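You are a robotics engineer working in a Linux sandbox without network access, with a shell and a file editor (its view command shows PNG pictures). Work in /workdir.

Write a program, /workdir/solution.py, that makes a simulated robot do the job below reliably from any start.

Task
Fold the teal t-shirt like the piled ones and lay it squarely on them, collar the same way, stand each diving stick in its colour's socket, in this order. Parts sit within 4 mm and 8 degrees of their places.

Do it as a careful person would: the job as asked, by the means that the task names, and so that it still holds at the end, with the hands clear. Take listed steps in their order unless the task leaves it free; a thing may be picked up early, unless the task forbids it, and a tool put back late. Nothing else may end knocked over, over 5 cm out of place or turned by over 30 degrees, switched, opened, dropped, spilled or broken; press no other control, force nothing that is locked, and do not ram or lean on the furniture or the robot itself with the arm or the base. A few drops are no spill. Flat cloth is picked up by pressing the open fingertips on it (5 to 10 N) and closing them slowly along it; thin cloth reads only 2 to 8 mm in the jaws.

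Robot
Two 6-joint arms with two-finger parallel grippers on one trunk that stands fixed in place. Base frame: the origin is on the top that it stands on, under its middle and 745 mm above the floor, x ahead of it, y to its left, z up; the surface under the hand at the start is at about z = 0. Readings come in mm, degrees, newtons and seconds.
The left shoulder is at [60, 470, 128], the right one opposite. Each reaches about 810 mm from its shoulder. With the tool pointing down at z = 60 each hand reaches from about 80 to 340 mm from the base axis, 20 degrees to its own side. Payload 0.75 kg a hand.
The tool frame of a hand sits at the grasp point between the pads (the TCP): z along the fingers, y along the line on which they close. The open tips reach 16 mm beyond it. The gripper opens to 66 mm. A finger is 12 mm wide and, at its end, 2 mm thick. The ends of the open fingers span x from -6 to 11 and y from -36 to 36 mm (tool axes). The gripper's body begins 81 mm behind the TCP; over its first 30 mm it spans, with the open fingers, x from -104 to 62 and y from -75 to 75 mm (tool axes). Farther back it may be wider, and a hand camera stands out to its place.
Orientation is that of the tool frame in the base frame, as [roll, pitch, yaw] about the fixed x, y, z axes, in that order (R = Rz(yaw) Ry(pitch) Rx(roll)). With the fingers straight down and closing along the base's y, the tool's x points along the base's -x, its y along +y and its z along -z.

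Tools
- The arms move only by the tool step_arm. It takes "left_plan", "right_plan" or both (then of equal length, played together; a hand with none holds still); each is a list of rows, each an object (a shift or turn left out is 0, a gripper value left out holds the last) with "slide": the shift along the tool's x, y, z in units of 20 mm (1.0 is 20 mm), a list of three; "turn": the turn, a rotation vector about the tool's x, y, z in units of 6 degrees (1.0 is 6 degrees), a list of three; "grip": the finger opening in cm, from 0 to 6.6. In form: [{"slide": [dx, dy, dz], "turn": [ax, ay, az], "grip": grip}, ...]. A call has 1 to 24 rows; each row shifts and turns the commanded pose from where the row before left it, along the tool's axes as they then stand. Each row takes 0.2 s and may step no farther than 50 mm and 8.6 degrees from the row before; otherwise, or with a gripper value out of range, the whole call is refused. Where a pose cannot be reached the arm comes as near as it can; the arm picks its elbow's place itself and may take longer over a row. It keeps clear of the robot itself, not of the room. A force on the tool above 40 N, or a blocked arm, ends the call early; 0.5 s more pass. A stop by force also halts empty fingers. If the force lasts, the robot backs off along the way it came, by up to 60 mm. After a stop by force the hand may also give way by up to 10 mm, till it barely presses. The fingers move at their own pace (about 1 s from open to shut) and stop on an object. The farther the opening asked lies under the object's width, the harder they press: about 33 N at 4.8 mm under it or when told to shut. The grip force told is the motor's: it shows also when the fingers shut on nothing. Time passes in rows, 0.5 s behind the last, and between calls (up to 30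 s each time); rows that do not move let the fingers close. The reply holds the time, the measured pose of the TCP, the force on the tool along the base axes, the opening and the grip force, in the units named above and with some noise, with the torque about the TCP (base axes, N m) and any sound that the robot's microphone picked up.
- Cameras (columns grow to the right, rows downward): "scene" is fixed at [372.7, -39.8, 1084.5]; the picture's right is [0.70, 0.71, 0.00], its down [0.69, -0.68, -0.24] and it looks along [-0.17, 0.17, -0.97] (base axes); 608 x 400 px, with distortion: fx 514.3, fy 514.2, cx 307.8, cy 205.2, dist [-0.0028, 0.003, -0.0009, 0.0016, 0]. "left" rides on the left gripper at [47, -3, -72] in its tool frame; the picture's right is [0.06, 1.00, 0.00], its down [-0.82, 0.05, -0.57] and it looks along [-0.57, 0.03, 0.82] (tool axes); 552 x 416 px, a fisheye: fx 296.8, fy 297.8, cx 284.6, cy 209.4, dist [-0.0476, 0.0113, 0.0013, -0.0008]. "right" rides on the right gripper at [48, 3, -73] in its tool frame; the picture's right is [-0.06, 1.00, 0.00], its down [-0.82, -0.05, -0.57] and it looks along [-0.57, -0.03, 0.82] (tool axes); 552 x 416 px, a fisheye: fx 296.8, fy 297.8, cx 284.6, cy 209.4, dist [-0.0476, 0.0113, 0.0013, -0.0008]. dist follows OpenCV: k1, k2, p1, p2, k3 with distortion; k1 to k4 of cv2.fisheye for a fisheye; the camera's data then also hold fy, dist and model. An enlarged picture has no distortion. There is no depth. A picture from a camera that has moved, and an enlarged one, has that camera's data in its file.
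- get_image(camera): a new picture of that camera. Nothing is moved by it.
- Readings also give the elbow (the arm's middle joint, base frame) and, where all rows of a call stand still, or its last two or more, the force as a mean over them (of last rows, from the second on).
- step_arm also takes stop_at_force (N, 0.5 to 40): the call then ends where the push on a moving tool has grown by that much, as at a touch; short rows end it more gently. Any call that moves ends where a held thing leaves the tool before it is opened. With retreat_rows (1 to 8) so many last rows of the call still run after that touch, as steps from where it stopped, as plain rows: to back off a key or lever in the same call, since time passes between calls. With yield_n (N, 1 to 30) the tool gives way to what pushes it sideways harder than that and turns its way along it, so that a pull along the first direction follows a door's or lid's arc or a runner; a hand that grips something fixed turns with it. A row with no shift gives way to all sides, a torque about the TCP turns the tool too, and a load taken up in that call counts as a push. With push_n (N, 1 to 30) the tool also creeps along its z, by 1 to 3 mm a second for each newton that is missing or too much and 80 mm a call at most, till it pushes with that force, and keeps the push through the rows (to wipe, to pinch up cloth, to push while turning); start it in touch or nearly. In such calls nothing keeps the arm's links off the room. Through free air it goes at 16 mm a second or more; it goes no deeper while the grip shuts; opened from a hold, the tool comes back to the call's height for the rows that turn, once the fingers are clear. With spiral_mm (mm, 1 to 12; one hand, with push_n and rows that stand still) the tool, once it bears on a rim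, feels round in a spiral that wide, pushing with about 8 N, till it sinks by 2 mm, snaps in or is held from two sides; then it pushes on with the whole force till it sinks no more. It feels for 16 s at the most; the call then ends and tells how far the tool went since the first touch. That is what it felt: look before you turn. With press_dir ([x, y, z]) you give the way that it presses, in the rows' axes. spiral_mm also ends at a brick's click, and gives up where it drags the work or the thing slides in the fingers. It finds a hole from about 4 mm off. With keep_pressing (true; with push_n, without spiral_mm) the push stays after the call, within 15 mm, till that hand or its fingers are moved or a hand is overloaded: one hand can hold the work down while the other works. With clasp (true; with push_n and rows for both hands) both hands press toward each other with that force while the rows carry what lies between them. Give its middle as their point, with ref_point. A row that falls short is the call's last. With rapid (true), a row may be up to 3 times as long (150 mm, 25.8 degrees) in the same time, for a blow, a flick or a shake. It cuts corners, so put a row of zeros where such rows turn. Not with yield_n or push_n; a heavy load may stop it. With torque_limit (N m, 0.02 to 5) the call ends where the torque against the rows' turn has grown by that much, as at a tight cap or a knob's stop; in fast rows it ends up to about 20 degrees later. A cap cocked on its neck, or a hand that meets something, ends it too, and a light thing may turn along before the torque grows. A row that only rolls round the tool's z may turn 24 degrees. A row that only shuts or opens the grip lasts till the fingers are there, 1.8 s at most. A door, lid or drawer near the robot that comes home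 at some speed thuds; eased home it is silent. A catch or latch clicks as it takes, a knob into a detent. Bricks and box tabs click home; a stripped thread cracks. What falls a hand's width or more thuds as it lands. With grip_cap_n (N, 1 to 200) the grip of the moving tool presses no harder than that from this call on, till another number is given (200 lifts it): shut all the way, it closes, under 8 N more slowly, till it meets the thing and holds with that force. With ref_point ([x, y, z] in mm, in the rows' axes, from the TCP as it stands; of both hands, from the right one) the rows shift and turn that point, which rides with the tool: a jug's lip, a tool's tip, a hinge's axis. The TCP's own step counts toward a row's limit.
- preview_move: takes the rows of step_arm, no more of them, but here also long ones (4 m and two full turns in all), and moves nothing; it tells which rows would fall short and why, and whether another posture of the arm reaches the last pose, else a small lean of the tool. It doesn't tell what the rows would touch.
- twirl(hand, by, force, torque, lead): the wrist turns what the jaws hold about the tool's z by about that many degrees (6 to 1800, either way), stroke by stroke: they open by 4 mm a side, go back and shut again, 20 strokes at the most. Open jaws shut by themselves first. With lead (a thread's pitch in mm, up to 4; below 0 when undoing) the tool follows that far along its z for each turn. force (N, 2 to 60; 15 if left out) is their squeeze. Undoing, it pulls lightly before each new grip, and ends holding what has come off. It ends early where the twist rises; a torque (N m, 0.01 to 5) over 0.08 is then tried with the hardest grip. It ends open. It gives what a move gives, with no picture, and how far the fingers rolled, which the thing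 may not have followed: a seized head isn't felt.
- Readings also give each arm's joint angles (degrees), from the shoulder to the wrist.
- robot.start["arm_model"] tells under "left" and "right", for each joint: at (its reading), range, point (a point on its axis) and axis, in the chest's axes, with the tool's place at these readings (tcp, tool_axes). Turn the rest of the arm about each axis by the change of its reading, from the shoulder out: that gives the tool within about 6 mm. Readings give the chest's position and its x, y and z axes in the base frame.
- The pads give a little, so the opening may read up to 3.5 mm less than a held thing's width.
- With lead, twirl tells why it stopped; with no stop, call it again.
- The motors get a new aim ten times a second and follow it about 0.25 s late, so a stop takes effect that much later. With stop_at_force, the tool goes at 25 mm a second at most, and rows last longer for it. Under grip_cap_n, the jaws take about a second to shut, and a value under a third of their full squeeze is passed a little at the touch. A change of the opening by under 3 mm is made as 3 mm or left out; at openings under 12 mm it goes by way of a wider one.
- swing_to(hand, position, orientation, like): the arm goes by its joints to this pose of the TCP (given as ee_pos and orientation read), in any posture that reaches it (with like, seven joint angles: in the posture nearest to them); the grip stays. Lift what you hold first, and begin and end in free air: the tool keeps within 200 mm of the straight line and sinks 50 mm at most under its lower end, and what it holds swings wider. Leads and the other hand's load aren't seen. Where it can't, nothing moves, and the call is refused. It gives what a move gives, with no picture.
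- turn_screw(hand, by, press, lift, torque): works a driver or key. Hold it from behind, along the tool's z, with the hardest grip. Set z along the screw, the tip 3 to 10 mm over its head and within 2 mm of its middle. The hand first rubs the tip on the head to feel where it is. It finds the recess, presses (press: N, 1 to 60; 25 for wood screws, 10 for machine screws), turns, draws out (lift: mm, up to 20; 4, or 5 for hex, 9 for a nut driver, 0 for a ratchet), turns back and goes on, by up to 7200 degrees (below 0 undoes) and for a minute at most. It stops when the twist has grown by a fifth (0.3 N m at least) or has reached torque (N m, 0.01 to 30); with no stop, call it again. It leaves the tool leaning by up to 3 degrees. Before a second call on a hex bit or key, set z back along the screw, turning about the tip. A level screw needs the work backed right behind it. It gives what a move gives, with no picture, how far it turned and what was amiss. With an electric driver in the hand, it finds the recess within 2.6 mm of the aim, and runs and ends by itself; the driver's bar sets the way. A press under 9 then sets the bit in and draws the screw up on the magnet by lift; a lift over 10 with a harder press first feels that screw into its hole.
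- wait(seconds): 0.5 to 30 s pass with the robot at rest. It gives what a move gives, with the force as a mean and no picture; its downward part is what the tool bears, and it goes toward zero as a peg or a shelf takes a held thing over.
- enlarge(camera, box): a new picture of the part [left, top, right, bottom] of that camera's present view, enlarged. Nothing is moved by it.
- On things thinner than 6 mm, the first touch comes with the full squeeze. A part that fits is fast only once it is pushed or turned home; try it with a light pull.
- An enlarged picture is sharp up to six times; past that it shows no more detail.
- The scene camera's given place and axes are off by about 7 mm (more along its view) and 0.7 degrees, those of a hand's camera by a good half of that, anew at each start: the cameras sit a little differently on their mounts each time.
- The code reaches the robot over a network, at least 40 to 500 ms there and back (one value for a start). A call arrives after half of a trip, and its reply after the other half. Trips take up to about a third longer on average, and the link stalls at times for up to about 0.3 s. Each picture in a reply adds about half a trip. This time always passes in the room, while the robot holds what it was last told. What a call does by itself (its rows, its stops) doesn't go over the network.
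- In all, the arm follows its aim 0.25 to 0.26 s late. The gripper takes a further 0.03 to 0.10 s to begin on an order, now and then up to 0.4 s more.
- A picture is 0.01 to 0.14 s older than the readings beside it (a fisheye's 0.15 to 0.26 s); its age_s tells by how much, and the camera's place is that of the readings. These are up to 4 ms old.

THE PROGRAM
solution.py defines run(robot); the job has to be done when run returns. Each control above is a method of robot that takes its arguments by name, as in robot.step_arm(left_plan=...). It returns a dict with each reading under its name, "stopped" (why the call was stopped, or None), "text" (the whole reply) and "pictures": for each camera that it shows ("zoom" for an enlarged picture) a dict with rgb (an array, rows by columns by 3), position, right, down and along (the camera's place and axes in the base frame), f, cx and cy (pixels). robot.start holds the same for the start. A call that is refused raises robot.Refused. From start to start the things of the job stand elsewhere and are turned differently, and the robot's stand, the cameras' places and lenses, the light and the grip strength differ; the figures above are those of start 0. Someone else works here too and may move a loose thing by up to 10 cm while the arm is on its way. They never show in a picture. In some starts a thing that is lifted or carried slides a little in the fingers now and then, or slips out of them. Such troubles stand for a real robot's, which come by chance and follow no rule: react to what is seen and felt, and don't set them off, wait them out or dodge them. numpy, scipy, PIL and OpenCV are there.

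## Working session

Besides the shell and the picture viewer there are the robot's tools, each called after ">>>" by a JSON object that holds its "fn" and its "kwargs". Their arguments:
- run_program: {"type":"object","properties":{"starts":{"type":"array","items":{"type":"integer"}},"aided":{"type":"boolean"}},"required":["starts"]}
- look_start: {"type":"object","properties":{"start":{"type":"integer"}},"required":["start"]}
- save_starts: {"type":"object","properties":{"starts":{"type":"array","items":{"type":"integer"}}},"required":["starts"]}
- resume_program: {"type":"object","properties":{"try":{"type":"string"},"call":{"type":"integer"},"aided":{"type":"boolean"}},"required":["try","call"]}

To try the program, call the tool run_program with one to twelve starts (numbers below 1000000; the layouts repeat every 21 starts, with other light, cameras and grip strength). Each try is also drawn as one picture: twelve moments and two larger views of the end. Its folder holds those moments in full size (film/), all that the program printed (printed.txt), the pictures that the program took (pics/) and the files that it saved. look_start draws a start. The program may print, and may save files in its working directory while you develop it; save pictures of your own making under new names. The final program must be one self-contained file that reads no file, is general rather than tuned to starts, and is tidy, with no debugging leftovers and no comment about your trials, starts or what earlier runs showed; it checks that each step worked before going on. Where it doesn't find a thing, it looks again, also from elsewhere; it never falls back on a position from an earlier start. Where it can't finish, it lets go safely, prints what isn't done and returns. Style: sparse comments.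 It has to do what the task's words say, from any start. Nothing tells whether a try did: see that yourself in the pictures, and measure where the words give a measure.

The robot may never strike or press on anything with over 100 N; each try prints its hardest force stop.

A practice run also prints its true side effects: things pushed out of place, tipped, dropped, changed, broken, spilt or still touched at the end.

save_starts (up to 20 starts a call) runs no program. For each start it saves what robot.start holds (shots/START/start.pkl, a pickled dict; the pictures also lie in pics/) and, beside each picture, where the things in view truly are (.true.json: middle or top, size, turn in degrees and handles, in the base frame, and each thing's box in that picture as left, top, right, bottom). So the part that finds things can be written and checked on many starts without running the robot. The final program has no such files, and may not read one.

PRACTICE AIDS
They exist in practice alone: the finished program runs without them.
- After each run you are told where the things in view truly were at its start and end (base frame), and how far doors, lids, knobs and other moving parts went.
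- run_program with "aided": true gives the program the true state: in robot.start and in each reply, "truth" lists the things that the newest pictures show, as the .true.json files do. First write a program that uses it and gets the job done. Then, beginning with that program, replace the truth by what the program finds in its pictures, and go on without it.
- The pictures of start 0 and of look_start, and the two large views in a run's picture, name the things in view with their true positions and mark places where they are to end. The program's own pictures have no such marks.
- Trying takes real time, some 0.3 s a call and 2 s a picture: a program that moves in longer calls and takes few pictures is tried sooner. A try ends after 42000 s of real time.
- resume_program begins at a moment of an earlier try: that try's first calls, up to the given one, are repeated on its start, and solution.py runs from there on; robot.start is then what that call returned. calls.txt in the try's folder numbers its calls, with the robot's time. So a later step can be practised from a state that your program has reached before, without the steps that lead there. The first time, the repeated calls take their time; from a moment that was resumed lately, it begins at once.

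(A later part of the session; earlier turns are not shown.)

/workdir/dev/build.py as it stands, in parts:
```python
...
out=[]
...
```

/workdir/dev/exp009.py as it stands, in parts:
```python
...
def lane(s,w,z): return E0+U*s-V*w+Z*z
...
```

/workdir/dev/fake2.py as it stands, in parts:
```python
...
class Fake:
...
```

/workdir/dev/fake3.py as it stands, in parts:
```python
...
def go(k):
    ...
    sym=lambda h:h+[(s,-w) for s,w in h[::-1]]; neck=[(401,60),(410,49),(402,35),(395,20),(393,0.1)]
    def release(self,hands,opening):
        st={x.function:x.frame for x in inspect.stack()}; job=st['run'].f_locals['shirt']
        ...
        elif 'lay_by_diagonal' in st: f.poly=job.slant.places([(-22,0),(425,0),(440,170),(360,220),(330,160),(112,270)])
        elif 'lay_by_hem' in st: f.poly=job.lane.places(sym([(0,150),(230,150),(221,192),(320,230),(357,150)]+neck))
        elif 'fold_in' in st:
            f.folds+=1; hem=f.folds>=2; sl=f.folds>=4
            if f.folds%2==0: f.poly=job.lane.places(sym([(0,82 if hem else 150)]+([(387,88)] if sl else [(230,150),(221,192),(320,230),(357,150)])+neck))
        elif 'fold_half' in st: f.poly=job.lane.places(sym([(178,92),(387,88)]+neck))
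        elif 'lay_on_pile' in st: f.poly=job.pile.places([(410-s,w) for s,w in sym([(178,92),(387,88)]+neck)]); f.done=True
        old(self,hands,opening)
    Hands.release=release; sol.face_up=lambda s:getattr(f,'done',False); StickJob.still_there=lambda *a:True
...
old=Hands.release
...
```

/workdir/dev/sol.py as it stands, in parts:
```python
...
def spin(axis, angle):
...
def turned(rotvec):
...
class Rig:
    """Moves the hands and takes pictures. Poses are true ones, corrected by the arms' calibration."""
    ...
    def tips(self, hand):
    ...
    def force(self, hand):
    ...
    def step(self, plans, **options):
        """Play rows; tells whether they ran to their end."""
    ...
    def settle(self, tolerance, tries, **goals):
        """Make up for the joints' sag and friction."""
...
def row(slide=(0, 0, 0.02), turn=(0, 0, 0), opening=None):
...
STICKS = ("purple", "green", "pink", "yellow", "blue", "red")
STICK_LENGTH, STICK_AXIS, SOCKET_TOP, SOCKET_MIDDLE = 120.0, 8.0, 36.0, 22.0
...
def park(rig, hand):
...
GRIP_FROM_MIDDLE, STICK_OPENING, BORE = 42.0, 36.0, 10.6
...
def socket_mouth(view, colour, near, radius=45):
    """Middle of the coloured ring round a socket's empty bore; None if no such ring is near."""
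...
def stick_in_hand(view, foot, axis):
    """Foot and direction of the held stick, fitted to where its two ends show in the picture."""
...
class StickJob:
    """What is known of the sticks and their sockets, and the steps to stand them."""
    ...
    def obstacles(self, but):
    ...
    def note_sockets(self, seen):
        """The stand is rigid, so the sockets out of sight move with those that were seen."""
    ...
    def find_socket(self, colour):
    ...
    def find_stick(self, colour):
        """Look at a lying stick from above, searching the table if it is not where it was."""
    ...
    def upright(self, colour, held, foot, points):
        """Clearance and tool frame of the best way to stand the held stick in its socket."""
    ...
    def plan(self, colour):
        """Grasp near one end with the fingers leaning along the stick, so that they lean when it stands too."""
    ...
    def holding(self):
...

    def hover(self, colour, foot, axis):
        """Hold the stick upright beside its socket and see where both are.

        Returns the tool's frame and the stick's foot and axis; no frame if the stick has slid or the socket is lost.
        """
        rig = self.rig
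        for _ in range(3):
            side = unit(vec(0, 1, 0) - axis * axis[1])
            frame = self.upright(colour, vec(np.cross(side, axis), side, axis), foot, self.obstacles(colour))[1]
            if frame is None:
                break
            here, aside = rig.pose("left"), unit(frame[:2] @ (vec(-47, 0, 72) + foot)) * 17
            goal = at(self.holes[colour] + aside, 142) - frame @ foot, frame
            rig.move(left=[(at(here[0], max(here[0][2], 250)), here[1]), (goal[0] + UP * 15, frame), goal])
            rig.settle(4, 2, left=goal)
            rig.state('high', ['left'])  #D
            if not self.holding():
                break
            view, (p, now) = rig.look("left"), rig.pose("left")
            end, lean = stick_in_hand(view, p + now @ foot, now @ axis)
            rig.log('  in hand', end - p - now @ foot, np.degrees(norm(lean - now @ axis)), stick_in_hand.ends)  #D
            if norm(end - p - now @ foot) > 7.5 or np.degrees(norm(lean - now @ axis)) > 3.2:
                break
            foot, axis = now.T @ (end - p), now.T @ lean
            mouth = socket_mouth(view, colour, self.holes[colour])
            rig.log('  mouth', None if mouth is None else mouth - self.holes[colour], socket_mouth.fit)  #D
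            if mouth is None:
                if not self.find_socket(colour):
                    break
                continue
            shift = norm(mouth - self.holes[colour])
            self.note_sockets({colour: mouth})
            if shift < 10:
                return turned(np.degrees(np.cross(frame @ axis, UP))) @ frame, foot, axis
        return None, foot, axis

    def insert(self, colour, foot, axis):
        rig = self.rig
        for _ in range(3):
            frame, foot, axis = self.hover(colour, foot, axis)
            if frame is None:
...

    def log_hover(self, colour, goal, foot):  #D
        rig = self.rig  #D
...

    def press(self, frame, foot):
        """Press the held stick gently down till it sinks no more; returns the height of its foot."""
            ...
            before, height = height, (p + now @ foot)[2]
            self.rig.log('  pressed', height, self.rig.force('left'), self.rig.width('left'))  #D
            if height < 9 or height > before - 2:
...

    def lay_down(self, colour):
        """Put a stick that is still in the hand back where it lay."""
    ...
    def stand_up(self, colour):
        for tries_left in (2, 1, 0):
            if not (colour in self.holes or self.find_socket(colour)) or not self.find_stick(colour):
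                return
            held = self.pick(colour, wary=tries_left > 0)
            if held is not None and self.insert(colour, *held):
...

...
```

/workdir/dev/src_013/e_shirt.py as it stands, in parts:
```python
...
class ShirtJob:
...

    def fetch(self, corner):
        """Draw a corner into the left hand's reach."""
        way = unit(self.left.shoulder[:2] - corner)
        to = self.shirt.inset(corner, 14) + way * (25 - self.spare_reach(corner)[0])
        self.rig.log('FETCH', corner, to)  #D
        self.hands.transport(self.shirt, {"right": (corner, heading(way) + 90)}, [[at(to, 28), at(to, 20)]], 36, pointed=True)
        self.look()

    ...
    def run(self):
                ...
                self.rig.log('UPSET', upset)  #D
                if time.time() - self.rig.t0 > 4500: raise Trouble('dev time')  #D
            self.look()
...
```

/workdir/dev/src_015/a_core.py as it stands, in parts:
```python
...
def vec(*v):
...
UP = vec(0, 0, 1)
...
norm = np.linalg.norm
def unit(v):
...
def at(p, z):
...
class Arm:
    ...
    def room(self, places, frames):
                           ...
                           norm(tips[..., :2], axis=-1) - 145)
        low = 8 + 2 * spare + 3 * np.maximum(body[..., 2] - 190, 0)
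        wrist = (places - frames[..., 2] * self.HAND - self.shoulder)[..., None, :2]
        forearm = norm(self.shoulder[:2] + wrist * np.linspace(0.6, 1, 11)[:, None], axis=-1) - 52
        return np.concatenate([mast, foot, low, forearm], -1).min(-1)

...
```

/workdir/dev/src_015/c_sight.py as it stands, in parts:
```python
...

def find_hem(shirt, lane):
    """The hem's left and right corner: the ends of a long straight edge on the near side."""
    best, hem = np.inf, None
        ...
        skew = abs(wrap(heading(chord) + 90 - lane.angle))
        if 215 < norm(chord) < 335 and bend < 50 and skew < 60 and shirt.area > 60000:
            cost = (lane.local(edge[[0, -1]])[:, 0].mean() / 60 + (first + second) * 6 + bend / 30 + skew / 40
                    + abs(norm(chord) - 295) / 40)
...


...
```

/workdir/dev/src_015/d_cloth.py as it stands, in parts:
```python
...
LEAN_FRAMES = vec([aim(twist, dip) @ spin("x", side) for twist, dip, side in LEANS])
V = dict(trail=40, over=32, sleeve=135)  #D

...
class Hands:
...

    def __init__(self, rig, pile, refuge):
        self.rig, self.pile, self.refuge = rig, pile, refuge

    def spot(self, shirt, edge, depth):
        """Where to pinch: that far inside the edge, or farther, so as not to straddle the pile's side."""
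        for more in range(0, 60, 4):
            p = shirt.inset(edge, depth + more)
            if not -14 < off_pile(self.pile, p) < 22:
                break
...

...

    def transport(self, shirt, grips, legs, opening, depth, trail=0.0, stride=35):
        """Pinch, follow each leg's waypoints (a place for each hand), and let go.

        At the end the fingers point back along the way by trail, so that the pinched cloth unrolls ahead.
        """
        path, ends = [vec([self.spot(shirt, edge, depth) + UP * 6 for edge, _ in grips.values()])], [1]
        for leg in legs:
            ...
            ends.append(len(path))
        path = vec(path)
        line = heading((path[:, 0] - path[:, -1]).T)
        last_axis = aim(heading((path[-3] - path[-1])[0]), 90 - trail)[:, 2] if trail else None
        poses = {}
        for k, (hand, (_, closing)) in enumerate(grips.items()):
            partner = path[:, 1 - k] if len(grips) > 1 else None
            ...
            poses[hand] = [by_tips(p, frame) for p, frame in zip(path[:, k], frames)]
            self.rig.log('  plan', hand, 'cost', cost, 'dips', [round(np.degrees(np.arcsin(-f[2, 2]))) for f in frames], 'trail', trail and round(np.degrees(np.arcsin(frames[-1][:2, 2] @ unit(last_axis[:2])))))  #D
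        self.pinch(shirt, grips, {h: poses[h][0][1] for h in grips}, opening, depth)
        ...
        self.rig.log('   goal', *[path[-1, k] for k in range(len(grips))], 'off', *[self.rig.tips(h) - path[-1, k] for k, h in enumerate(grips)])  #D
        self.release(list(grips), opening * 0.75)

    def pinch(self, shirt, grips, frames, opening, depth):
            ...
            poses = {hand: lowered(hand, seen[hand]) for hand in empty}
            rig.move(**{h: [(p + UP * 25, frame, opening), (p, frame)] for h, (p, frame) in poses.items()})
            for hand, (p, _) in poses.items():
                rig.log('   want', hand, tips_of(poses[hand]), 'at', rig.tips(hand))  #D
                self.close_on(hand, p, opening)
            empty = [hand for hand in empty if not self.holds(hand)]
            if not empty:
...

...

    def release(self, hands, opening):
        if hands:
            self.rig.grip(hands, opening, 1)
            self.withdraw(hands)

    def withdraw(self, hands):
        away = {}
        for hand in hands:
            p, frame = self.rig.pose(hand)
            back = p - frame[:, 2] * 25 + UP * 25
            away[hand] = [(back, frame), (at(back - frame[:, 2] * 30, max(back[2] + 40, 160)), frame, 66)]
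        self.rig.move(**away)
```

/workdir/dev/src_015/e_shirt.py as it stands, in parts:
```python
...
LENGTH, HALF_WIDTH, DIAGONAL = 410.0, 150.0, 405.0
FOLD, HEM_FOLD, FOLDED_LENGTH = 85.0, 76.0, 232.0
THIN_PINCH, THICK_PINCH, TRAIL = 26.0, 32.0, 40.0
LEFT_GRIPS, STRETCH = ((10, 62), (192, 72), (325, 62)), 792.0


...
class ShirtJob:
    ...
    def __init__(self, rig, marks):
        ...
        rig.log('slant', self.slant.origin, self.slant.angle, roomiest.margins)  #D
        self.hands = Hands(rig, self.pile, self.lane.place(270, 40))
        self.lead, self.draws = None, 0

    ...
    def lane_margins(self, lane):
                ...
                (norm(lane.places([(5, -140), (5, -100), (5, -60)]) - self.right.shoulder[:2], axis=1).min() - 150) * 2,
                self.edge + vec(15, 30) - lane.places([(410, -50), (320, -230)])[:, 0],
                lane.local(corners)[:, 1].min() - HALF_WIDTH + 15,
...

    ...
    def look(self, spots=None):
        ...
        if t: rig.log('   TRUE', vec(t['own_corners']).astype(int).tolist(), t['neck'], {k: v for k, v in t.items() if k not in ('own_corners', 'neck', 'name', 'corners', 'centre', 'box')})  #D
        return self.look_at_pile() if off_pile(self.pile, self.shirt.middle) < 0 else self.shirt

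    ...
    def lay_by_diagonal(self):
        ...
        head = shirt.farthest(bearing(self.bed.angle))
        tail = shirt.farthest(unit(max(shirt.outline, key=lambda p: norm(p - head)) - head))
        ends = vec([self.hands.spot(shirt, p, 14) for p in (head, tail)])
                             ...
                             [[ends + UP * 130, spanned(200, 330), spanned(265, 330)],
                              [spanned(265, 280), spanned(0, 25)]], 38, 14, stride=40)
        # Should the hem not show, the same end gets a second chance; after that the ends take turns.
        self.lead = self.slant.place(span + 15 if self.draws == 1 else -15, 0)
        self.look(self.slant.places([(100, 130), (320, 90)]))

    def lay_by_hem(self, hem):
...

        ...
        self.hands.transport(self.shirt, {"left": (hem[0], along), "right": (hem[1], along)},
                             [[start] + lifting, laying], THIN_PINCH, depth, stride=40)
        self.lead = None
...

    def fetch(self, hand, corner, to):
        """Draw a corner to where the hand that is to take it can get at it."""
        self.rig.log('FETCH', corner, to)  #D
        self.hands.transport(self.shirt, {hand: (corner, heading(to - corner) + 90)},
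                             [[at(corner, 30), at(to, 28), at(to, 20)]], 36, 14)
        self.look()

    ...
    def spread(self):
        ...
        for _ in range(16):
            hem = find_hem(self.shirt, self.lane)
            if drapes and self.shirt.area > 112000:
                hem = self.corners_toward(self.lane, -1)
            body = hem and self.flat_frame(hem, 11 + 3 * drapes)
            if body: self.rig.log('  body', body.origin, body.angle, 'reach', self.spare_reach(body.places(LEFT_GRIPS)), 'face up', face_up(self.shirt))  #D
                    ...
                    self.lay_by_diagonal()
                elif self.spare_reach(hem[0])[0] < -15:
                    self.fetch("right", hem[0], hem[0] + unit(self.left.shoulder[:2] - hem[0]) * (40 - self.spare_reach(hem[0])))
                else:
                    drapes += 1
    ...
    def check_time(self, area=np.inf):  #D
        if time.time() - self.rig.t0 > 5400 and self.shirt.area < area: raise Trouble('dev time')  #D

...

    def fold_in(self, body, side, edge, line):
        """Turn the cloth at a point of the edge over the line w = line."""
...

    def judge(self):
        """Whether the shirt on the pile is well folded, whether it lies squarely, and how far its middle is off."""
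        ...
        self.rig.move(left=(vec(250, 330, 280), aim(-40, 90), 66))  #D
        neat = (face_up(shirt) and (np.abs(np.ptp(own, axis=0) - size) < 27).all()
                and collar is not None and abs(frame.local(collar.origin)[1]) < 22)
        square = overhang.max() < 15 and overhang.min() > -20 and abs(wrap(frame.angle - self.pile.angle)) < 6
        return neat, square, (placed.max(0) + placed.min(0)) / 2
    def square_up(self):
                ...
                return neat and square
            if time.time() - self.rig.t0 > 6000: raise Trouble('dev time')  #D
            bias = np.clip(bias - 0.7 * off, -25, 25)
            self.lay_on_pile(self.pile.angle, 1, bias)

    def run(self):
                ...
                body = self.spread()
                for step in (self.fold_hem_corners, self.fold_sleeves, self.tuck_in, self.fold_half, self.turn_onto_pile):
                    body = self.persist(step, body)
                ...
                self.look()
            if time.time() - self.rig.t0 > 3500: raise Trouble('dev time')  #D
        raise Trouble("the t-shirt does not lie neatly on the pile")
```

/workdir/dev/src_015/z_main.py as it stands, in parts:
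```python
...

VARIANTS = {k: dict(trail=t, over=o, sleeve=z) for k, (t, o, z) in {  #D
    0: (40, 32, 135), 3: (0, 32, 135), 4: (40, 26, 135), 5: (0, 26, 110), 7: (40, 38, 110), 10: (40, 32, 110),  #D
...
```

```bash
cd /workdir/dev && python - <<'E'
import re
def sub(path,a,b,n=1):
    s=open(path).read(); assert s.count(a)>=1,(path,a); 
    assert n!=1 or s.count(a)==1,(path,a,s.count(a))
    open(path,'w').write(s.replace(a,b))
D='src/d_cloth.py'
sub(D,"V = dict(trail=40, over=32, sleeve=135)  #D","TRAIL, COMB = 40.0, 35.0\nV = dict(trail=40, comb=35, low=8, first=(70, 70), line=(72, 72), ahead=(0, 0), half=-1, over=42)  #D")
sub(D,"""    def __init__(self, rig, pile, refuge):
        self.rig, self.pile, self.refuge = rig, pile, refuge
""","""    def __init__(self, rig, pile, refuge, table_end):
        self.rig, self.pile, self.refuge, self.table_end = rig, pile, refuge, table_end
""")
sub(D,'''or farther, so as not to straddle the pile's side."""''','''or farther, so as not to straddle the pile's side or the table's."""''')
sub(D,"if not -14 < off_pile(self.pile, p) < 22:","if not -14 < off_pile(self.pile, p) < 22 and (p[0] < self.table_end - 14 or more > 24):")
sub(D,'''    def transport(self, shirt, grips, legs, opening, depth, trail=0.0, stride=35):
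        """Pinch, follow each leg's waypoints (a place for each hand), and let go.

        At the end the fingers point back along the way by trail, so that the pinched cloth unrolls ahead.
        """
''','''    def gets_at(self, hand, place, closing):
        return min(self.attitudes(hand, [place + UP * 6], [closing + flip])[0] for flip in (90, -90)) < 100

    def transport(self, shirt, grips, legs, opening, depth, stride, turning=False):
        """Pinch, follow each leg's waypoints (a place for each hand), and let go.

        Where the cloth is turned over, the fingers trail at the end and comb out the pinched edge.
        """
        TRAIL, COMB = V['trail'], V['comb']  #D
''')
sub(D,"""        path = vec(path)
        line = heading((path[:, 0] - path[:, -1]).T)
        last_axis = aim(heading((path[-3] - path[-1])[0]), 90 - trail)[:, 2] if trail else None
""","""        path = vec(path)
        path[1:, :, 2] = np.maximum(path[1:, :, 2], (PILE_TOP + 14) * (off_pile(self.pile, path[1:]) < 25))
        line, onward = heading((path[:, 0] - path[:, -1]).T), at(unit((path[-1] - path[-3])[0, :2]), 0)
        last_axis = aim(heading(-onward), 90 - TRAIL)[:, 2] if turning else None
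""")
sub(D,"'trail', trail and round(np.degrees(np.arcsin(frames[-1][:2, 2] @ unit(last_axis[:2])))))  #D","'trail', round(np.degrees(np.arcsin(frames[-1][:, 2] @ -onward))))  #D")
sub(D,"self.release(list(grips), opening * 0.75)","self.release(list(grips), opening * 0.75, onward * COMB * turning)")
sub(D,"""            rig.move(**{h: [(p + UP * 25, frame, opening), (p, frame)] for h, (p, frame) in poses.items()})
""","""            rig.move(**{h: [(p + UP * 25, frame, opening), (p, frame)] for h, (p, frame) in poses.items()})
            if any(norm(rig.pose(h)[0] - p) > 35 for h, (p, _) in poses.items()):
                rig.state('astray', poses)  #D
                break
""")
sub(D,"""    def release(self, hands, opening):
        if hands:
            self.rig.grip(hands, opening, 1)
            self.withdraw(hands)

    def withdraw(self, hands):
        away = {}
        for hand in hands:
            p, frame = self.rig.pose(hand)
            back = p - frame[:, 2] * 25 + UP * 25
            away[hand] = [(back, frame), (at(back - frame[:, 2] * 30, max(back[2] + 40, 160)), frame, 66)]
        self.rig.move(**away)""","""    def release(self, hands, opening, onward=0):
        if hands:
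            self.rig.grip(hands, opening, 1)
            self.withdraw(hands, onward)

    def withdraw(self, hands, onward=0):
        away = {}
        for hand in hands:
            p, frame = self.rig.pose(hand)
            if self.rig.arms[hand].room(p + onward, frame) > 0:
                p = p + onward
            back = p - frame[:, 2] * 25 + UP * 25
            away[hand] = [(p, frame), (back, frame), (at(back - frame[:, 2] * 30, max(back[2] + 40, 160)), frame, 66)]
        self.rig.move(**away, stride=32)""")
sub('src/a_core.py',"axis=-1) - 52\n","axis=-1) - 60\n")

E_='src/e_shirt.py'
sub(E_,"""FOLD, HEM_FOLD, FOLDED_LENGTH = 85.0, 76.0, 232.0
THIN_PINCH, THICK_PINCH, TRAIL = 26.0, 32.0, 40.0
LEFT_GRIPS, STRETCH = ((10, 62), (192, 72), (325, 62)), 792.0
""","""FOLD, HEM_FOLD, CREASE = 83.0, 72.0, 189.0
THIN_PINCH, THICK_PINCH = 26.0, 42.0
LEFT_GRIPS, STRETCH = ((10, 58), (192, 58), (380, 62)), 792.0
""")
sub(E_,"self.hands = Hands(rig, self.pile, self.lane.place(270, 40))\n        self.lead, self.draws = None, 0","self.hands = Hands(rig, self.pile, self.lane.place(270, 40), self.edge)\n        self.lead, self.hem_corner, self.draws = None, None, 0")
sub(E_,"self.edge + vec(15, 30) - lane.places([(410, -50), (320, -230)])[:, 0]","self.edge + vec(5, 30) - lane.places([(410, -60), (320, -230)])[:, 0]")
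sub(E_,"return self.look_at_pile() if off_pile(self.pile, self.shirt.middle) < 0 else self.shirt","return self.look_at_pile() if off_pile(self.pile, self.shirt.outline).max() < 60 else self.shirt")
sub(E_,"tail = shirt.farthest(unit(max(shirt.outline, key=lambda p: norm(p - head)) - head))","tail = shirt.farthest(bearing(heading(shirt.middle - head) + 36))")
sub(E_,"[spanned(265, 280), spanned(0, 25)]], 38, 14, stride=40)","[spanned(265, 280), spanned(0, 25)]], 38, 14, 40)")
sub(E_,"""        self.lead = self.slant.place(span + 15 if self.draws == 1 else -15, 0)
""","""        self.lead, self.hem_corner = self.slant.place(span + 15 if self.draws == 1 else -15, 0), self.slant.place(-15, 0)
""")
sub(E_,"THIN_PINCH, depth, stride=40)","THIN_PINCH, depth, 40)")
sub(E_,'''    def fetch(self, hand, corner, to):
        """Draw a corner to where the hand that is to take it can get at it."""
        self.rig.log('FETCH', corner, to)  #D
        self.hands.transport(self.shirt, {hand: (corner, heading(to - corner) + 90)},
                             [[at(corner, 30), at(to, 28), at(to, 20)]], 36, 14)
''','''    def fetch(self, corner):
        """The right hand draws a corner to where the left one can get at it."""
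        to = corner + unit(self.lane.place(90, 230) - corner) * max(45 - self.spare_reach(corner)[0], 60)
        self.rig.log('FETCH', corner, to)  #D
        self.hands.transport(self.shirt, {"right": (corner, heading(to - corner) + 90)},
                             [[at(corner, 30), at(to, 28), at(to, 20)]], 36, 14, 35)
''')
sub(E_,"""            hem = find_hem(self.shirt, self.lane)
            if drapes and self.shirt.area > 112000:
                hem = self.corners_toward(self.lane, -1)
""","""            hem, self.hem_corner = find_hem(self.shirt, self.lane, self.hem_corner), None
            if drapes and self.shirt.area > 112000:
                hem = self.corners_toward(self.lane, -1)
            collar = find_collar(self.shirt, 110, 2.7) if drapes else None
            if collar is not None and abs(wrap(collar.angle - self.lane.angle)) > 45:
                hem = None
""")
sub(E_,"""                elif self.spare_reach(hem[0])[0] < -15:
                    self.fetch("right", hem[0], hem[0] + unit(self.left.shoulder[:2] - hem[0]) * (40 - self.spare_reach(hem[0])))
""","""                elif (self.spare_reach(hem[0])[0] < -15
                      or not self.hands.gets_at("left", self.hands.spot(self.shirt, hem[0], 11), heading(hem[0] - hem[1]) - 90)):
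                    self.fetch(hem[0])
""")
s=open(E_).read()
i=s.index("    def fold_in(self"); j=s.index("    def judge(self")
s=s[:i]+'''    def fold_in(self, body, side, edge, line, ahead, height):
        """Turn the cloth at a point of the edge over the line w = line."""
        depth = THIN_PINCH / 2 - 2
        s, w = body.local(self.hands.spot(self.shirt, edge, depth))
        free = max(side * (w - line) - THIN_PINCH / 2, 8)
        self.rig.log('FOLD', side, 'at', s, w, 'line', line, 'free', free)  #D
        arc = [at(body.place(max(s, 10) + ahead * (1 - share) / 2, line + side * free * share), z)
               for share, z in ((0.7, 14 + free / 2), (0, 14 + free * 0.75), (-0.7, height + free * 0.35), (-1, height))]
        self.hands.transport(self.shirt, {"right": (edge, body.angle - side * 90)}, [arc], THIN_PINCH, depth, 28, True)

    def fold_flaps(self, body, edges, lines, height, ahead=(0, 0)):
        folds = [fold for fold in zip((1, -1), edges, lines, ahead) if fold[0] * (body.local(fold[1])[1] - fold[2]) > 30]
        for fold in folds:
            self.fold_in(body, *fold, height - V['low'])
        if folds:
            self.look(body.places([(80, 0), (310, 0)]))
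            body = self.follow(body)
        return body

    def fold_sides(self, body):
        s, w = body.local(self.shirt.outline).T
        middle = np.clip((w[s < s.min() + 100].max() + w[s < s.min() + 100].min()) / 2, -10, 10)
        edges = [self.shirt.farthest(side * body.axes[1], np.abs(s - body.local(corner)[0] - first) < 6) if first else corner
                 for side, corner, first in zip((1, -1), self.corners_toward(body, -1), V['first'])]
        return self.fold_flaps(body, edges, (middle + V['line'][0], middle - V['line'][1]), 24)

    def fold_sleeves(self, body):
        among = np.abs(body.local(self.shirt.outline)[:, 0] - LENGTH + 135) < 22
        return self.fold_flaps(body, [self.shirt.farthest(side * body.axes[1], among) for side in (1, -1)], (FOLD, -FOLD), 28, V['ahead'])

    def tuck_in(self, body):
        return self.fold_flaps(body, [self.shirt.farthest(side * body.axes[1]) for side in (1, -1)], (FOLD, -FOLD), 28)

    def end_grips(self, frame, way, depth):
        """Grips at the shirt's near (-1) or far (1) end, and the s and w of the pinches."""
        s, w = frame.local(self.shirt.outline).T
        end = w[way * s > (way * s).max() - 70]
        middle, apart = (end.max() + end.min()) / 2, np.clip(np.ptp(end) / 2 - 24, 52, 64)
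        if np.ptp(end) < 115:
            raise Upset("the shirt's end is not square")
        edges = [self.shirt.farthest(way * frame.axes[0], np.abs(w - middle - side * apart) < 4) for side in (1, -1)]
        s, w = frame.local([self.hands.spot(self.shirt, edge, depth) for edge in edges]).T
        return {hand: (edge, frame.angle) for hand, edge in zip(("left", "right"), edges)}, s, w

    def fold_half(self, body):
        way, opening = V['half'], THIN_PINCH + 4
        grips, s, w = self.end_grips(body, way, opening / 2 - 2)
        root = s - way * opening / 2
        run, shift = 2 * (CREASE - root), self.end_grips(body, -way, opening / 2)[2].mean() - w.mean()
        self.rig.log('HALF', s, w, 'to', root + run, 'shift', shift)  #D
        arc = [both(body, root + run * f, w + shift * f, 32 - V['low'] + abs(run.mean()) * z)
               for f, z in ((0.08, 0.12), (0.28, 0.31), (0.5, 0.38), (0.72, 0.31), (0.92, 0.13), (1, 0))]
        self.hands.transport(self.shirt, grips, [arc], opening, opening / 2 - 2, 35, True)
        self.look([body.place(CREASE - way * 110, 0)])
        return body

    def lay_on_pile(self, angle, way, bias=(0, 0)):
        """Hang the folded shirt from its collar's end, the near (-1) or far (1) one, and lay it on the pile."""
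        frame, _, width = squared(self.shirt.outline, angle)
        extent = frame.local(self.shirt.outline)[:, 0]
        THICK_PINCH = V['over']  #D
        length, fold, depth = np.ptp(extent), extent.max() if way < 0 else extent.min(), THICK_PINCH / 2 - 3
        self.rig.log('TRANSFER', 'size', length, width, 'angle', frame.angle - angle, 'bias', vec(bias))  #D
        if abs(length - PILE_LENGTH) > 50 or abs(width - PILE_WIDTH) > 50:
            raise Upset("the folded shirt is out of shape")
        grips, s, w = self.end_grips(frame, way, depth)
        free = np.abs(s - fold) - THICK_PINCH / 2
        onto = Frame(self.pile.place((PILE_LENGTH + length) / 2 + bias[0], bias[1]), self.pile.angle)
        self.rig.log('  grips', s, w, 'free', free)  #D
        top = PILE_TOP + free + 40
        lifting = [both(frame, s - way * back, w, z) for back, z in ((35, self.shirt.height + 70), (80, self.shirt.height + 160), (100, top))]
        laying = [both(onto, 12 * (1 - f) - free * f, w, PILE_TOP + 28 - V['low'] + (free - 28) * z)
                  for f, z in ((0, 1.0), (0.2, 0.76), (0.5, 0.48), (0.8, 0.2), (1, 0))]
        self.hands.transport(self.shirt, grips, [lifting + [both(onto, 15, w, top)], laying], THICK_PINCH, depth, 30, way > 0)
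        self.look_at_pile()

    def turn_onto_pile(self, body):
        rig = self.rig
        rig.move(right=park(rig, "right"))
        self.pile = self.hands.pile = find_pile(rig, self.pile.place(PILE_LENGTH / 2, 0))
        rig.move(left=(vec(250, 330, 280), aim(-40, 90), 66))
        self.lay_on_pile(body.angle, -V['half'])

'''+s[j:]
s=s.replace("self.lay_on_pile(self.pile.angle, 1, bias)","self.lay_on_pile(self.pile.angle, -1, bias)").replace("self.fold_hem_corners, self.fold_sleeves","self.fold_sides, self.fold_sleeves")
s=s.replace("""        neat = (face_up(shirt) and (np.abs(np.ptp(own, axis=0) - size) < 27).all()
                and collar is not None and abs(frame.local(collar.origin)[1]) < 22)
""","""        neat = face_up(shirt) and (np.abs(np.ptp(own, axis=0) - size) < 27).all()
""")
s=s.replace("> 5400 and self.shirt.area","> 3600 and self.shirt.area").replace("t0 > 6000","t0 > 4500").replace("t0 > 3500: raise","t0 > 2200: raise")
open(E_,'w').write(s)

C='src/c_sight.py'
sub(C,'''def find_hem(shirt, lane):
    """The hem's left and right corner: the ends of a long straight edge on the near side."""''','''def find_hem(shirt, lane, right_corner=None):
    """The hem's left and right corner: the ends of a long straight edge on the near side."""''')
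sub(C,"""        if 215 < norm(chord) < 335 and bend < 50 and skew < 60 and shirt.area > 60000:
""","""        expected = right_corner is None or norm(edge[-1] - right_corner) < 110
        if expected and 215 < norm(chord) < 335 and bend < 50 and skew < 60 and shirt.area > 60000:
""")
E
grep -hE "DIAGONAL|HEM|slant" /workdir/runs/015_start*/log.txt | cut -d']' -f2- | cut -c1-70 | awk '/slant/{s=$2" "$3} /DIAG/{d=1} /HEM/{if(d)print s,"|",$0; d=0}'
```

```text
[290.0, -365.0] |  HEM [150.5, -60.5] [215.2, -384.5] 330.4 half 139.0
[290.0, -365.0] |  HEM [39.6, -203.4] [299.8, -374.0] 311.1 half 139.0
[290.0, -365.0] |  HEM [245.9, 54.6] [42.7, -190.0] 318.0 half 139.0
[275.0, -380.0] |  HEM [78.7, -206.0] [279.6, -403.9] 282.0 half 130.0
[290.0, -380.0] |  HEM [109.3, -158.0] [302.1, -396.0] 306.2 half 139.0
[260.0, -425.0] |  HEM [73.3, -216.0] [260.8, -445.3] 296.2 half 137.1
[290.0, -395.0] |  HEM [234.4, -75.7] [163.3, -308.0] 242.9 half 128.0
[290.0, -395.0] |  HEM [237.1, -19.3] [193.2, -332.8] 316.6 half 139.0
[290.0, -395.0] |  HEM [150.2, -151.4] [290.4, -402.0] 287.2 half 132.6
[290.0, -395.0] |  HEM [110.7, -184.8] [305.8, -415.3] 302.1 half 139.0
[305.0, -395.0] |  HEM [124.7, -188.0] [311.0, -411.0] 290.6 half 134.3
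[290.0, -335.0] |  HEM [66.7, -136.0] [278.6, -282.5] 257.6 half 128.0
[290.0, -395.0] |  HEM [110.7, -166.6] [296.1, -412.6] 308.1 half 139.0
[260.0, -335.0] |  HEM [40.7, -160.0] [266.4, -285.1] 258.1 half 128.0
[275.0, -395.0] |  HEM [74.7, -188.0] [268.1, -414.0] 297.5 half 137.7
[275.0, -410.0] |  HEM [110.6, -184.3] [277.7, -432.0] 298.8 half 138.4
[275.0, -410.0] |  HEM [138.3, -153.1] [276.3, -427.3] 307.0 half 139.0
```

```bash
cd /workdir/dev && python - <<'E'
def sub(path,a,b):
    s=open(path).read(); assert s.count(a)==1,(path,a,s.count(a)); open(path,'w').write(s.replace(a,b))
sub('src/c_sight.py',"right_corner) < 110","right_corner) < 90")
F='src/f_sticks.py'
s=open(F).read()
i=s.index("    def hover(self"); j=s.index("    def log_hover(")
s=s[:i]+'''    def hover(self, colour, foot, axis):
        """Hold the stick upright beside its socket and see where both are; a doubtful sight is taken anew.

        Returns the tool's frame and the stick's foot and axis; no frame if the stick has slid or the socket is lost.
        """
        rig = self.rig
        for aside in (22, 36 + 8j, 24 - 14j, 22):
            side = unit(vec(0, 1, 0) - axis * axis[1])
            frame = self.upright(colour, vec(np.cross(side, axis), side, axis), foot, self.obstacles(colour))[1]
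            if frame is None:
                break
            here, off = rig.pose("left"), complex(*unit(frame[:2] @ (vec(-47, 0, 72) + foot))) * aside
            goal = at(self.holes[colour] + (off.real, off.imag), 142) - frame @ foot, frame
            rig.move(left=[(at(here[0], max(here[0][2], 250)), here[1]), (goal[0] + UP * 15, frame), goal])
            rig.settle(4, 2, left=goal)
            rig.state('high', ['left'])  #D
            if not self.holding():
                break
            view, (p, now) = rig.look("left"), rig.pose("left")
            end, lean = stick_in_hand(view, p + now @ foot, now @ axis)
            rig.log('  in hand', end - p - now @ foot, np.degrees(norm(lean - now @ axis)), stick_in_hand.ends)  #D
            mouth = socket_mouth(view, colour, self.holes[colour])
            mouth = socket_mouth(view, colour, self.holes[colour], 140) if mouth is None else mouth
            rig.log('  mouth', None if mouth is None else mouth - self.holes[colour], socket_mouth.fit)  #D
            if mouth is not None:
                shift = norm(mouth - self.holes[colour])
                self.note_sockets({colour: mouth})
                if shift < 10 and norm(end - p - now @ foot) < 7 and np.degrees(norm(lean - now @ axis)) < 3:
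                    foot, axis = now.T @ (end - p), now.T @ lean
                    return turned(np.degrees(np.cross(frame @ axis, UP))) @ frame, foot, axis
        return None, foot, axis

    def insert(self, colour, foot, axis):
        rig = self.rig
        for _ in range(3):
            frame, foot, axis = self.hover(colour, foot, axis)
            if frame is None:
                break
            sight = frame @ (foot - (47, 0, -72))
            for _ in range(2):
                goal = at(self.holes[colour], SOCKET_TOP + 8) - frame @ foot, frame
                rig.move(left=(goal[0] + UP * 6, frame))
                rig.settle(1.0, 3, left=goal)
                self.log_hover(colour, goal, foot)  #D
                height = rim = self.press(frame, foot)
                if SOCKET_TOP - 10 < rim and self.holding():
                    rig.step({"left": [row((0, 0, 0))] * 4}, push_n=6, spiral_mm=6, press_dir=(frame.T @ -UP).tolist())
                    rig.log('  spiral', rig.last['text'][-420:].replace('\\n', ' '))  #D
                    height = self.press(frame, foot)
                if not self.holding():
                    return False
                if height < 17:
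                    p, now = rig.pose("left")
                    rig.grip(["left"], STICK_OPENING, 1)
                    rig.move(left=[(p - now[:, 2] * 40 + UP * 10, now), (at(p - now[:, 2] * 50, 220), now)])
                    return True
                if height < SOCKET_TOP - 10:
                    break
                foot = foot - frame.T @ sight / sight[2] * np.clip(rim - SOCKET_TOP, -8, 8)
            rig.move(left=(rig.pose("left")[0] + UP * 60, frame))
        self.lay_down(colour)
        return False

'''+s[j:]
open(F,'w').write(s)
sub(F,"""            if not (colour in self.holes or self.find_socket(colour)) or not self.find_stick(colour):
                return
""","""            known = colour in self.holes and tries_left == 2
            if not (known or self.find_socket(colour)) or not self.find_stick(colour):
                return
""")
sub(F,"self.rig.log('  pressed', height, self.rig.force('left'), self.rig.width('left'))  #D","self.rig.log('  pressed', height, 'xy', (p + now @ foot)[:2], self.rig.force('left'), self.rig.width('left'))  #D")
E
cat > t_plan.py <<'E'
import sys,glob; sys.path.insert(0,'/workdir/dev')
from sol import *
from fake2 import Fake
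SOCK = {'purple': (-50, -25), 'green': (-50, 25), 'pink': (0, -25), 'yellow': (0, 25), 'blue': (50, -25), 'red': (50, 25)}
os.chdir('/tmp')
for k in map(int,sys.argv[1:]):
    f=Fake(k); rig=Rig(f); rig.log=lambda *a:out.append(a[2]); T=f.T; st=T['diving stick stand']; pl=T['folded white t-shirt']
    pile=Frame(pl['centre'],wrap(pl['yaw']-90,180)); pile=Frame(pile.place(-PILE_LENGTH/2,0),pile.angle)
    J=StickJob(rig,{},pile); out=[]
    for c in STICKS:
        J.holes[c]=vec(st['centre'][:2])+spin('z',wrap(st['yaw'],90))[:2,:2]@SOCK[c]; t=T[c+' diving stick']; J.lying[c]=(vec(t['centre'][:2]),bearing(t.get('lies_along',t['yaw'])) if 0 else vec(0,1))
    for c in ("pink", "yellow", "green", "purple", "red", "blue"):
        J.plan(c); J.standing.add(c); J.lying.pop(c)
    print(k,st['centre'][:2],[max([x for x in o if x is not None],default=None) for o in out])
E
python build.py && python t_plan.py $(seq 0 20); grep -hE "plan (green|purple)" /workdir/runs/015_start{101,104}/log.txt | head
```

```text
0 [295.0, 435.0] [19, 17, 16, 6, 19, 16]
1 [295.0, 335.0] [19, 15, 0, 14, 19, 16]
2 [295.0, 235.0] [19, 15, 14, 14, 18, 9]
3 [245.0, 285.0] [13, 15, 3, -6, 19, 10]
4 [295.0, 335.0] [15, 15, 14, 9, 19, 10]
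5 [295.0, 385.0] [19, 11, 15, 8, 19, 11]
6 [295.0, 235.0] [19, 13, 14, 12, 17, 9]
7 [295.0, 335.0] [19, 17, -8, 9, 17, 10]
8 [295.0, 385.0] [12, 15, 13, 0, 14, 10]
9 [295.0, 235.0] [19, 15, 14, 14, 19, 9]
10 [295.0, 235.0] [19, 15, 16, 14, 19, 9]
11 [295.0, 385.0] [13, 15, 12, -1, 19, 10]
12 [295.0, 235.0] [19, 15, 16, 16, 18, 9]
13 [295.0, 335.0] [19, 13, 15, 10, 0, 10]
14 [295.0, 285.0] [19, 17, -4, 13, 17, 10]
15 [295.0, 335.0] [19, 11, 0, 2, 19, 10]
16 [295.0, 235.0] [19, 17, 9, 12, 19, 9]
17 [245.0, 485.0] [14, 19, None, None, 19, 19]
18 [295.0, 335.0] [19, 15, 19, 8, 19, 16]
19 [295.0, 335.0] [19, 15, 17, 17, 19, 16]
20 [245.0, 485.0] [16, 16, None, None, 19, 13]
[391 t=666.0 r=6014] plan green [None, None, None, None, None, None, None, None]
[393 t=667.3 r=6018] plan green [None, None, None, None, None, None, None, None]
[395 t=668.7 r=6021] plan green [None, None, None, None, None, None, None, None]
[397 t=670.7 r=6026] plan purple [None, None, None, None, None, None, None, None]
[399 t=672.1 r=6030] plan purple [None, None, None, None, None, None, None, None]
[401 t=673.5 r=6034] plan purple [None, None, None, None, None, None, None, None]
[445 t=739.0 r=6195] plan green [None, None, None, None, None, None, None, None]
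[447 t=740.4 r=6199] plan green [None, None, None, None, None, None, None, None]
[449 t=741.7 r=6203] plan green [None, None, None, None, None, None, None, None]
[451 t=743.7 r=6209] plan purple [None, None, None, None, None, None, None, None]
```

```bash
cd /workdir/dev && cat > t_x.py <<'E'
import sys,glob,re; sys.path.insert(0,'/workdir/dev')
from sol import *
from fake2 import Fake
os.chdir('/tmp'); arm=Rig(Fake(17)).arms['left']
for d in glob.glob('/workdir/runs/01[13]_start*'):
    k=int(d.split('start')[-1])
    if k%21 not in (17,20): continue
    for f in sorted(glob.glob(d+'/v*.pkl')):
        v=pickle.load(open(f,'rb'))
        if len(v)>7 and v[1]=='left' and 10<v[7]<24:
            p,fr=v[3]; tips,body=p+fr[:,2]*16-at(arm.shoulder,0),p-fr[:,2]*100-at(arm.shoulder,0)
            print(f[-20:],v[2].round(),'tips',norm(tips[:2]).round(),tips[2].round(),'body',norm(body[:2]).round(),body[2].round(),'room',arm.room(p,fr).round())
E
python t_x.py | head -30; grep -E "low off|pressed" /workdir/runs/013_start80/log.txt | cut -c1-110 | head -20; cat fake2.py | head -60
```

```text
013_start80/v210.pkl [-49. -17. 134.  59. 116.  51.] tips 196.0 249.0 body 191.0 273.0 room 60.0
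013_start80/v213.pkl [-52.  -1. 141.  50. 104.  30.] tips 194.0 153.0 body 198.0 177.0 room 9.0
013_start80/v228.pkl [-40. -15. 113.  33. 118.  48.] tips 187.0 247.0 body 226.0 325.0 room 132.0
013_start80/v233.pkl [-42.  -7. 125.  29. 101.  36.] tips 192.0 148.0 body 234.0 226.0 room 108.0
013_start80/v256.pkl [ 49. -33. 126. -35. 117. -55.] tips 137.0 243.0 body 147.0 324.0 room 61.0
013_start80/v261.pkl [ 51. -25. 140. -30. 100. -42.] tips 136.0 146.0 body 154.0 228.0 room 36.0
013_start80/v278.pkl [ 13.  -7. 104. -32. 116. -50.] tips 232.0 245.0 body 273.0 326.0 room 180.0
013_start80/v283.pkl [ 15.   1. 116. -28. 101. -38.] tips 235.0 145.0 body 281.0 226.0 room 154.0
013_start80/v299.pkl [ 24.  -7. 105. -31. 116. -48.] tips 227.0 241.0 body 271.0 322.0 room 177.0
013_start80/v304.pkl [ 26.   0. 116. -27. 101. -37.] tips 232.0 144.0 body 279.0 226.0 room 151.0
013_start80/v326.pkl [-57. -29. 124.  34. 117.  52.] tips 142.0 243.0 body 160.0 324.0 room 70.0
013_start80/v331.pkl [-59. -21. 138.  30.  99.  38.] tips 147.0 145.0 body 170.0 225.0 room 53.0
[213 t=452.1 r=6063]   low off [-0.1, 0.6, 7.7] TRUE [-1.0, 4.0] 10.0 tilt 179 cam [-0.2, 1.0]
[214 t=455.3 r=6075]   pressed 30.4 [1.6, 0.0, 6.8] 17.4
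[215 t=457.8 r=6086]   pressed 16.7 [0.4, 0.8, 3.7] 17.4
[216 t=460.3 r=6096]   pressed 4.2 [-0.1, 1.7, 3.8] 17.4
[233 t=490.5 r=6213]   low off [-1.8, -1.3, 7.1] TRUE [-1.0, -1.0] 7.0 tilt 179 cam [0.2, 1.0]
[234 t=493.6 r=6223]   pressed 34.0 [-0.3, 0.7, 4.3] 17.4
[235 t=496.2 r=6235]   pressed 24.3 [-0.5, 1.3, 4.7] 17.4
[236 t=498.7 r=6247]   pressed 12.5 [-0.5, 1.4, 3.8] 17.4
[237 t=501.2 r=6259]   pressed 6.4 [-1.4, 2.8, 11.0] 17.4
[261 t=546.3 r=6413]   low off [0.2, 1.3, 6.8] TRUE [0.0, 1.0] 8.0 tilt 1 cam [-0.2, -1.0]
[262 t=549.4 r=6423]   pressed 33.8 [0.5, -0.8, 5.0] 17.4
[263 t=551.9 r=6436]   pressed 25.4 [0.2, -1.7, 4.0] 17.4
[264 t=554.5 r=6448]   pressed 15.4 [0.3, -1.4, 3.3] 17.4
[265 t=557.0 r=6460]   pressed 7.3 [0.5, -0.8, 3.9] 17.4
[283 t=587.4 r=6561]   low off [-1.7, -0.1, 6.6] TRUE [-1.0, -1.0] 8.0 tilt 0 cam [0.5, -0.9]
[284 t=590.5 r=6570]   pressed 31.1 [0.8, -1.4, 4.5] 17.4
[285 t=593.0 r=6580]   pressed 17.4 [0.8, 0.4, 4.8] 17.4
[286 t=595.6 r=6590]   pressed 5.3 [0.8, -0.5, 8.2] 17.4
[304 t=624.7 r=6675]   low off [-1.3, -0.4, 6.3] TRUE [-2.0, -1.0] 7.0 tilt 0 cam [0.3, -0.9]
[305 t=627.9 r=6682]   pressed 31.6 [1.3, -1.1, 4.1] 17.4
"""kinematic dry run with a crude renderer (sticks, sockets, pile, optional cloth polygon)"""
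import sys,os,pickle,json,importlib; sys.path.insert(0,'/workdir/dev')
import sol; from sol import *
from scipy.spatial.transform import Rotation as Rot
SOCK={'purple':(-50,-25),'green':(-50,25),'pink':(0,-25),'yellow':(0,25),'blue':(50,-25),'red':(50,25)}
RGB={'pink':(200,100,145),'red':(150,35,30),'yellow':(200,160,30),'green':(50,115,60),'blue':(45,70,140),'purple':(95,55,135),'teal':(45,100,110)}
class Fake:
    class Refused(Exception): pass
    def __init__(s,k):
        s.start=pickle.load(open(f'/workdir/shots/{k%21}/start.pkl','rb')); s.c=dict(s.start); s.arms={h:Arm(h,s.start) for h in('left','right')}
        s.T={t['name']:t for c in('scene','left','right') for t in json.load(open(f'/workdir/shots/{k%21}/pics/000_{c}.true.json'))['things']}
        s.start['truth']=list(s.T.values()); s.cloth=None; s.rel={}; s.held=0
        for h in s.arms:
            p=s.start['pictures'][h]; P,R=s.pose(h); s.rel[h]=(R.T@(vec(p['position'])-P),R.T@np.column_stack([p[k] for k in('right','down','along')]))
    def pose(s,h): return vec(s.c[h+'_ee_pos']),Rot.from_euler('xyz',s.c[h+'_orientation'],degrees=True).as_matrix()
    def step_arm(s,**k):
        c=s.c=dict(s.c); c['stopped']=None
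        for h,arm in s.arms.items():
            rows=k.get(h+'_plan')
            if not rows: continue
            assert len(rows)<=24
            p,R=s.pose(h); q=np.delete(c[h+'_joint angles'],2); m=3 if k.get('rapid') else 1
            for r in rows:
                d=vec(r.get('slide',[0,0,0]))*20; w=vec(r.get('turn',[0,0,0]))*6
                assert norm(d)<=50*m and norm(w)<=8.6*m,(d,w)
                p=p+R@d; R=R@turned(w); e=arm.inverse((p,R),q)
                if e is None: print('  no ik',h,p.round())
                else:
                    if np.abs(e-q).max()>45: print('  jump',h,q.round(),e.round())
                    q=e
                low=min((p+R@vec(x,y,z))[2] for x,y,z in[(-104,75,-81),(-104,-75,-81),(62,75,-81),(62,-75,-81),(0,0,16)])
                if low<-1: print('  low',h,p.round(),round(low))
                if 'grip' in r and r['grip']>1 and c[h+'_width']<4 and (h=='right'): s.releases=getattr(s,'releases',0)+1
                if 'grip' in r: c[h+'_width']=max(3 if s.cloth is not None else 16,r['grip']*10)
            if 'push_n' in k: p=p-UP*(42 if 'spiral_mm' in k else max(0,min(40,(p+R[:,2]*16)[2]-3)))
            c[h+'_ee_pos']=p.tolist(); c[h+'_orientation']=Rot.from_matrix(R).as_euler('xyz',degrees=True).tolist(); c[h+'_joint angles']=np.insert(q,2,0).tolist(); n=len(rows)
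        (p0,R0),(p1,R1)=s.pose('left'),s.pose('right'); box=vec([(x,y,z) for x in(-104,-20,62) for y in(-75,0,75) for z in(-81,-111)]+[(0,0,16)])
        gap=clearance((p0,R0),p1+box@R1.T,20)
        if gap<15: print('  hands near',round(gap),p0.round(),p1.round())
        c['text']=''; c['t']=round(c['t']+.7+.2*n,1); return c
    def swing_to(s,hand,position,orientation,like):
        c=s.c=dict(s.c); c[hand+'_ee_pos']=position; c[hand+'_orientation']=orientation; c[hand+'_joint angles']=like; print('  swing'); return c
    def wait(s,seconds): return s.c
    def get_image(s,camera):
        p=dict(s.start['pictures'][camera]); P,R=s.pose(camera); p['position']=P+R@s.rel[camera][0]; F=R@s.rel[camera][1]
        for i,k in enumerate(('right','down','along')): p[k]=F[:,i]
        im=np.zeros((416,552,3),np.uint8); im[:]=(155,125,90); p['rgb']=im; v=View(p,s.arms[camera],np.zeros(6),(P,R)); a=np.radians(np.arange(0,360,30))
        def solid(X,col,hull=True):
            u=v.pixels(X,v.given); u=cv2.convexHull(u.astype(np.float32)) if hull else u; cv2.fillPoly(im,[(u*16).astype(np.int32)],col,cv2.LINE_AA,4)
        dense=lambda Q:np.vstack([np.linspace(x,y,8) for x,y in zip(Q,np.roll(Q,-1,0))])
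        solid(dense(vec([[565,-900,0],[565,900,0],[1500,900,0],[1500,-900,0]])),(250,225,200),False)
        t=s.T['folded white t-shirt']; u=at(bearing(t['yaw']-90),0); n=vec(-u[1],u[0],0); C=at(t['centre'],42)
        solid(dense(vec([C+u*x+n*y for x,y in[(-90,-94),(-114,-45),(-100,0),(-114,45),(-90,94),(114,94),(114,-94)]])),(160,158,155),False); solid([C+u*45+vec(np.cos(x),np.sin(x),0)*42 for x in a],(190,148,55))
        if s.cloth is not None: solid(dense(vec([at(x,56 if getattr(s,'done',0) else 4) for x in s.cloth(s)])),RGB['teal'],False)
        S=vec(s.T['diving stick stand']['centre'])
        for c in SOCK:
            C=vec(s.T[c+' diving stick']['centre']); solid(np.vstack([C+[0,e,0]+np.outer(np.cos(a),[9,0,0])+np.outer(np.sin(a),[0,0,8]) for e in(-60,60)]),RGB[c])
            ring=lambda r,z:np.column_stack([S[0]+SOCK[c][0]+r*np.cos(a),S[1]+SOCK[c][1]+r*np.sin(a),0*a+z])
            solid(np.vstack([ring(15,8),ring(15,36)]),RGB[c]); solid(ring(10,36),(15,15,15))
        return {'pictures':{camera:p},'truth':s.start['truth']}
```

```bash
cd /workdir/dev && sed -i 's/3 \* np.maximum(body\[..., 2\] - 190, 0)/3 * np.maximum(body[..., 2] - 155, 0)/' src/a_core.py && python - <<'E'
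s=open('/workdir/dev/src/z_main.py').read()
i=s.index("VARIANTS = {")
s=s[:i]+'''VARIANTS = {k: dict(half=h, comb=c, first=f, line=l, ahead=a, over=o) for k, (h, c, f, l, a, o) in {  #D
    0: (-1, 35, (40, 100), (70, 72), (0, 25), 42), 3: (1, 35, (100, 40), (72, 70), (25, 0), 42),  #D
    4: (-1, 0, (70, 70), (70, 70), (25, 25), 42), 5: (1, 35, (70, 70), (70, 70), (0, 0), 42),  #D
    7: (-1, 35, (0, 70), (62, 72), (25, 25), 34), 10: (1, 35, (70, 0), (72, 62), (25, 25), 34),  #D
    11: (-1, 35, (100, 40), (72, 70), (0, 25), 42), 12: (1, 0, (40, 100), (70, 72), (25, 0), 42),  #D
    13: (-1, 35, (70, 70), (74, 74), (0, 0), 34), 14: (1, 35, (70, 70), (74, 74), (25, 25), 34),  #D
    17: (1, 35, (130, 0), (74, 62), (0, 40), 42), 20: (-1, 35, (0, 130), (62, 74), (40, 0), 42)}.items()}  #D
'''
open('/workdir/dev/src/z_main.py','w').write(s)
s=open('/workdir/dev/fake3.py').read()
s=s.replace("def release(self,hands,opening):","def release(self,hands,opening,*a):").replace("old(self,hands,opening)","old(self,hands,opening,*a)")
s=s.replace("f.poly=job.lane.places(sym([(178,92),(387,88)]+neck))\n","f.poly=job.lane.places([(s if V['half']<0 else 378-s,w) for s,w in sym([(188,92),(387,88)]+neck)])\n")
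s=s.replace("[(410-s,w) for s,w in sym([(178,92)","[(414-s,w) for s,w in sym([(188,92)")
s=s.replace("[(0,150),(230,150)","[(-18,150),(230,150)").replace("[(0,82 if","[(-18,82 if").replace("f.poly=job.lane.places(","f.poly=Frame(job.lane.place(18,0),job.lane.angle).places(")
open('/workdir/dev/fake3.py','w').write(s)
E
python build.py && python t_plan.py 17 20 3; (python fake3.py 17 3 10 12 > /tmp/f1.txt 2>&1 & python fake3.py 20 0 11 13 > /tmp/f2.txt 2>&1; wait); cat /tmp/f1.txt /tmp/f2.txt | cut -c1-150 | tail -50
```

```text
17 [245.0, 485.0] [14, 19, 19, None, 19, 19]
20 [245.0, 485.0] [16, 16, 2, None, 19, 13]
3 [245.0, 285.0] [13, 15, 10, -6, 19, 10]
17 end 309.2 True
3 end 296.5 True
Not done (t-shirt): the t-shirt could not be spread out
10 end 799.1 0
Not done (t-shirt): the t-shirt could not be spread out
12 end 412.9 0
  hands near -9 [126. 287.  78.] [139. 161.  76.]
  hands near -9 [126. 287.  78.] [139. 161.  76.]
20 end 301.3 True
  hands near 9 [130. 259.  78.] [110. 134.  76.]
  hands near 9 [130. 259.  78.] [110. 134.  76.]
0 end 310.5 True
11 end 304.1 True
13 end 298.0 True
```

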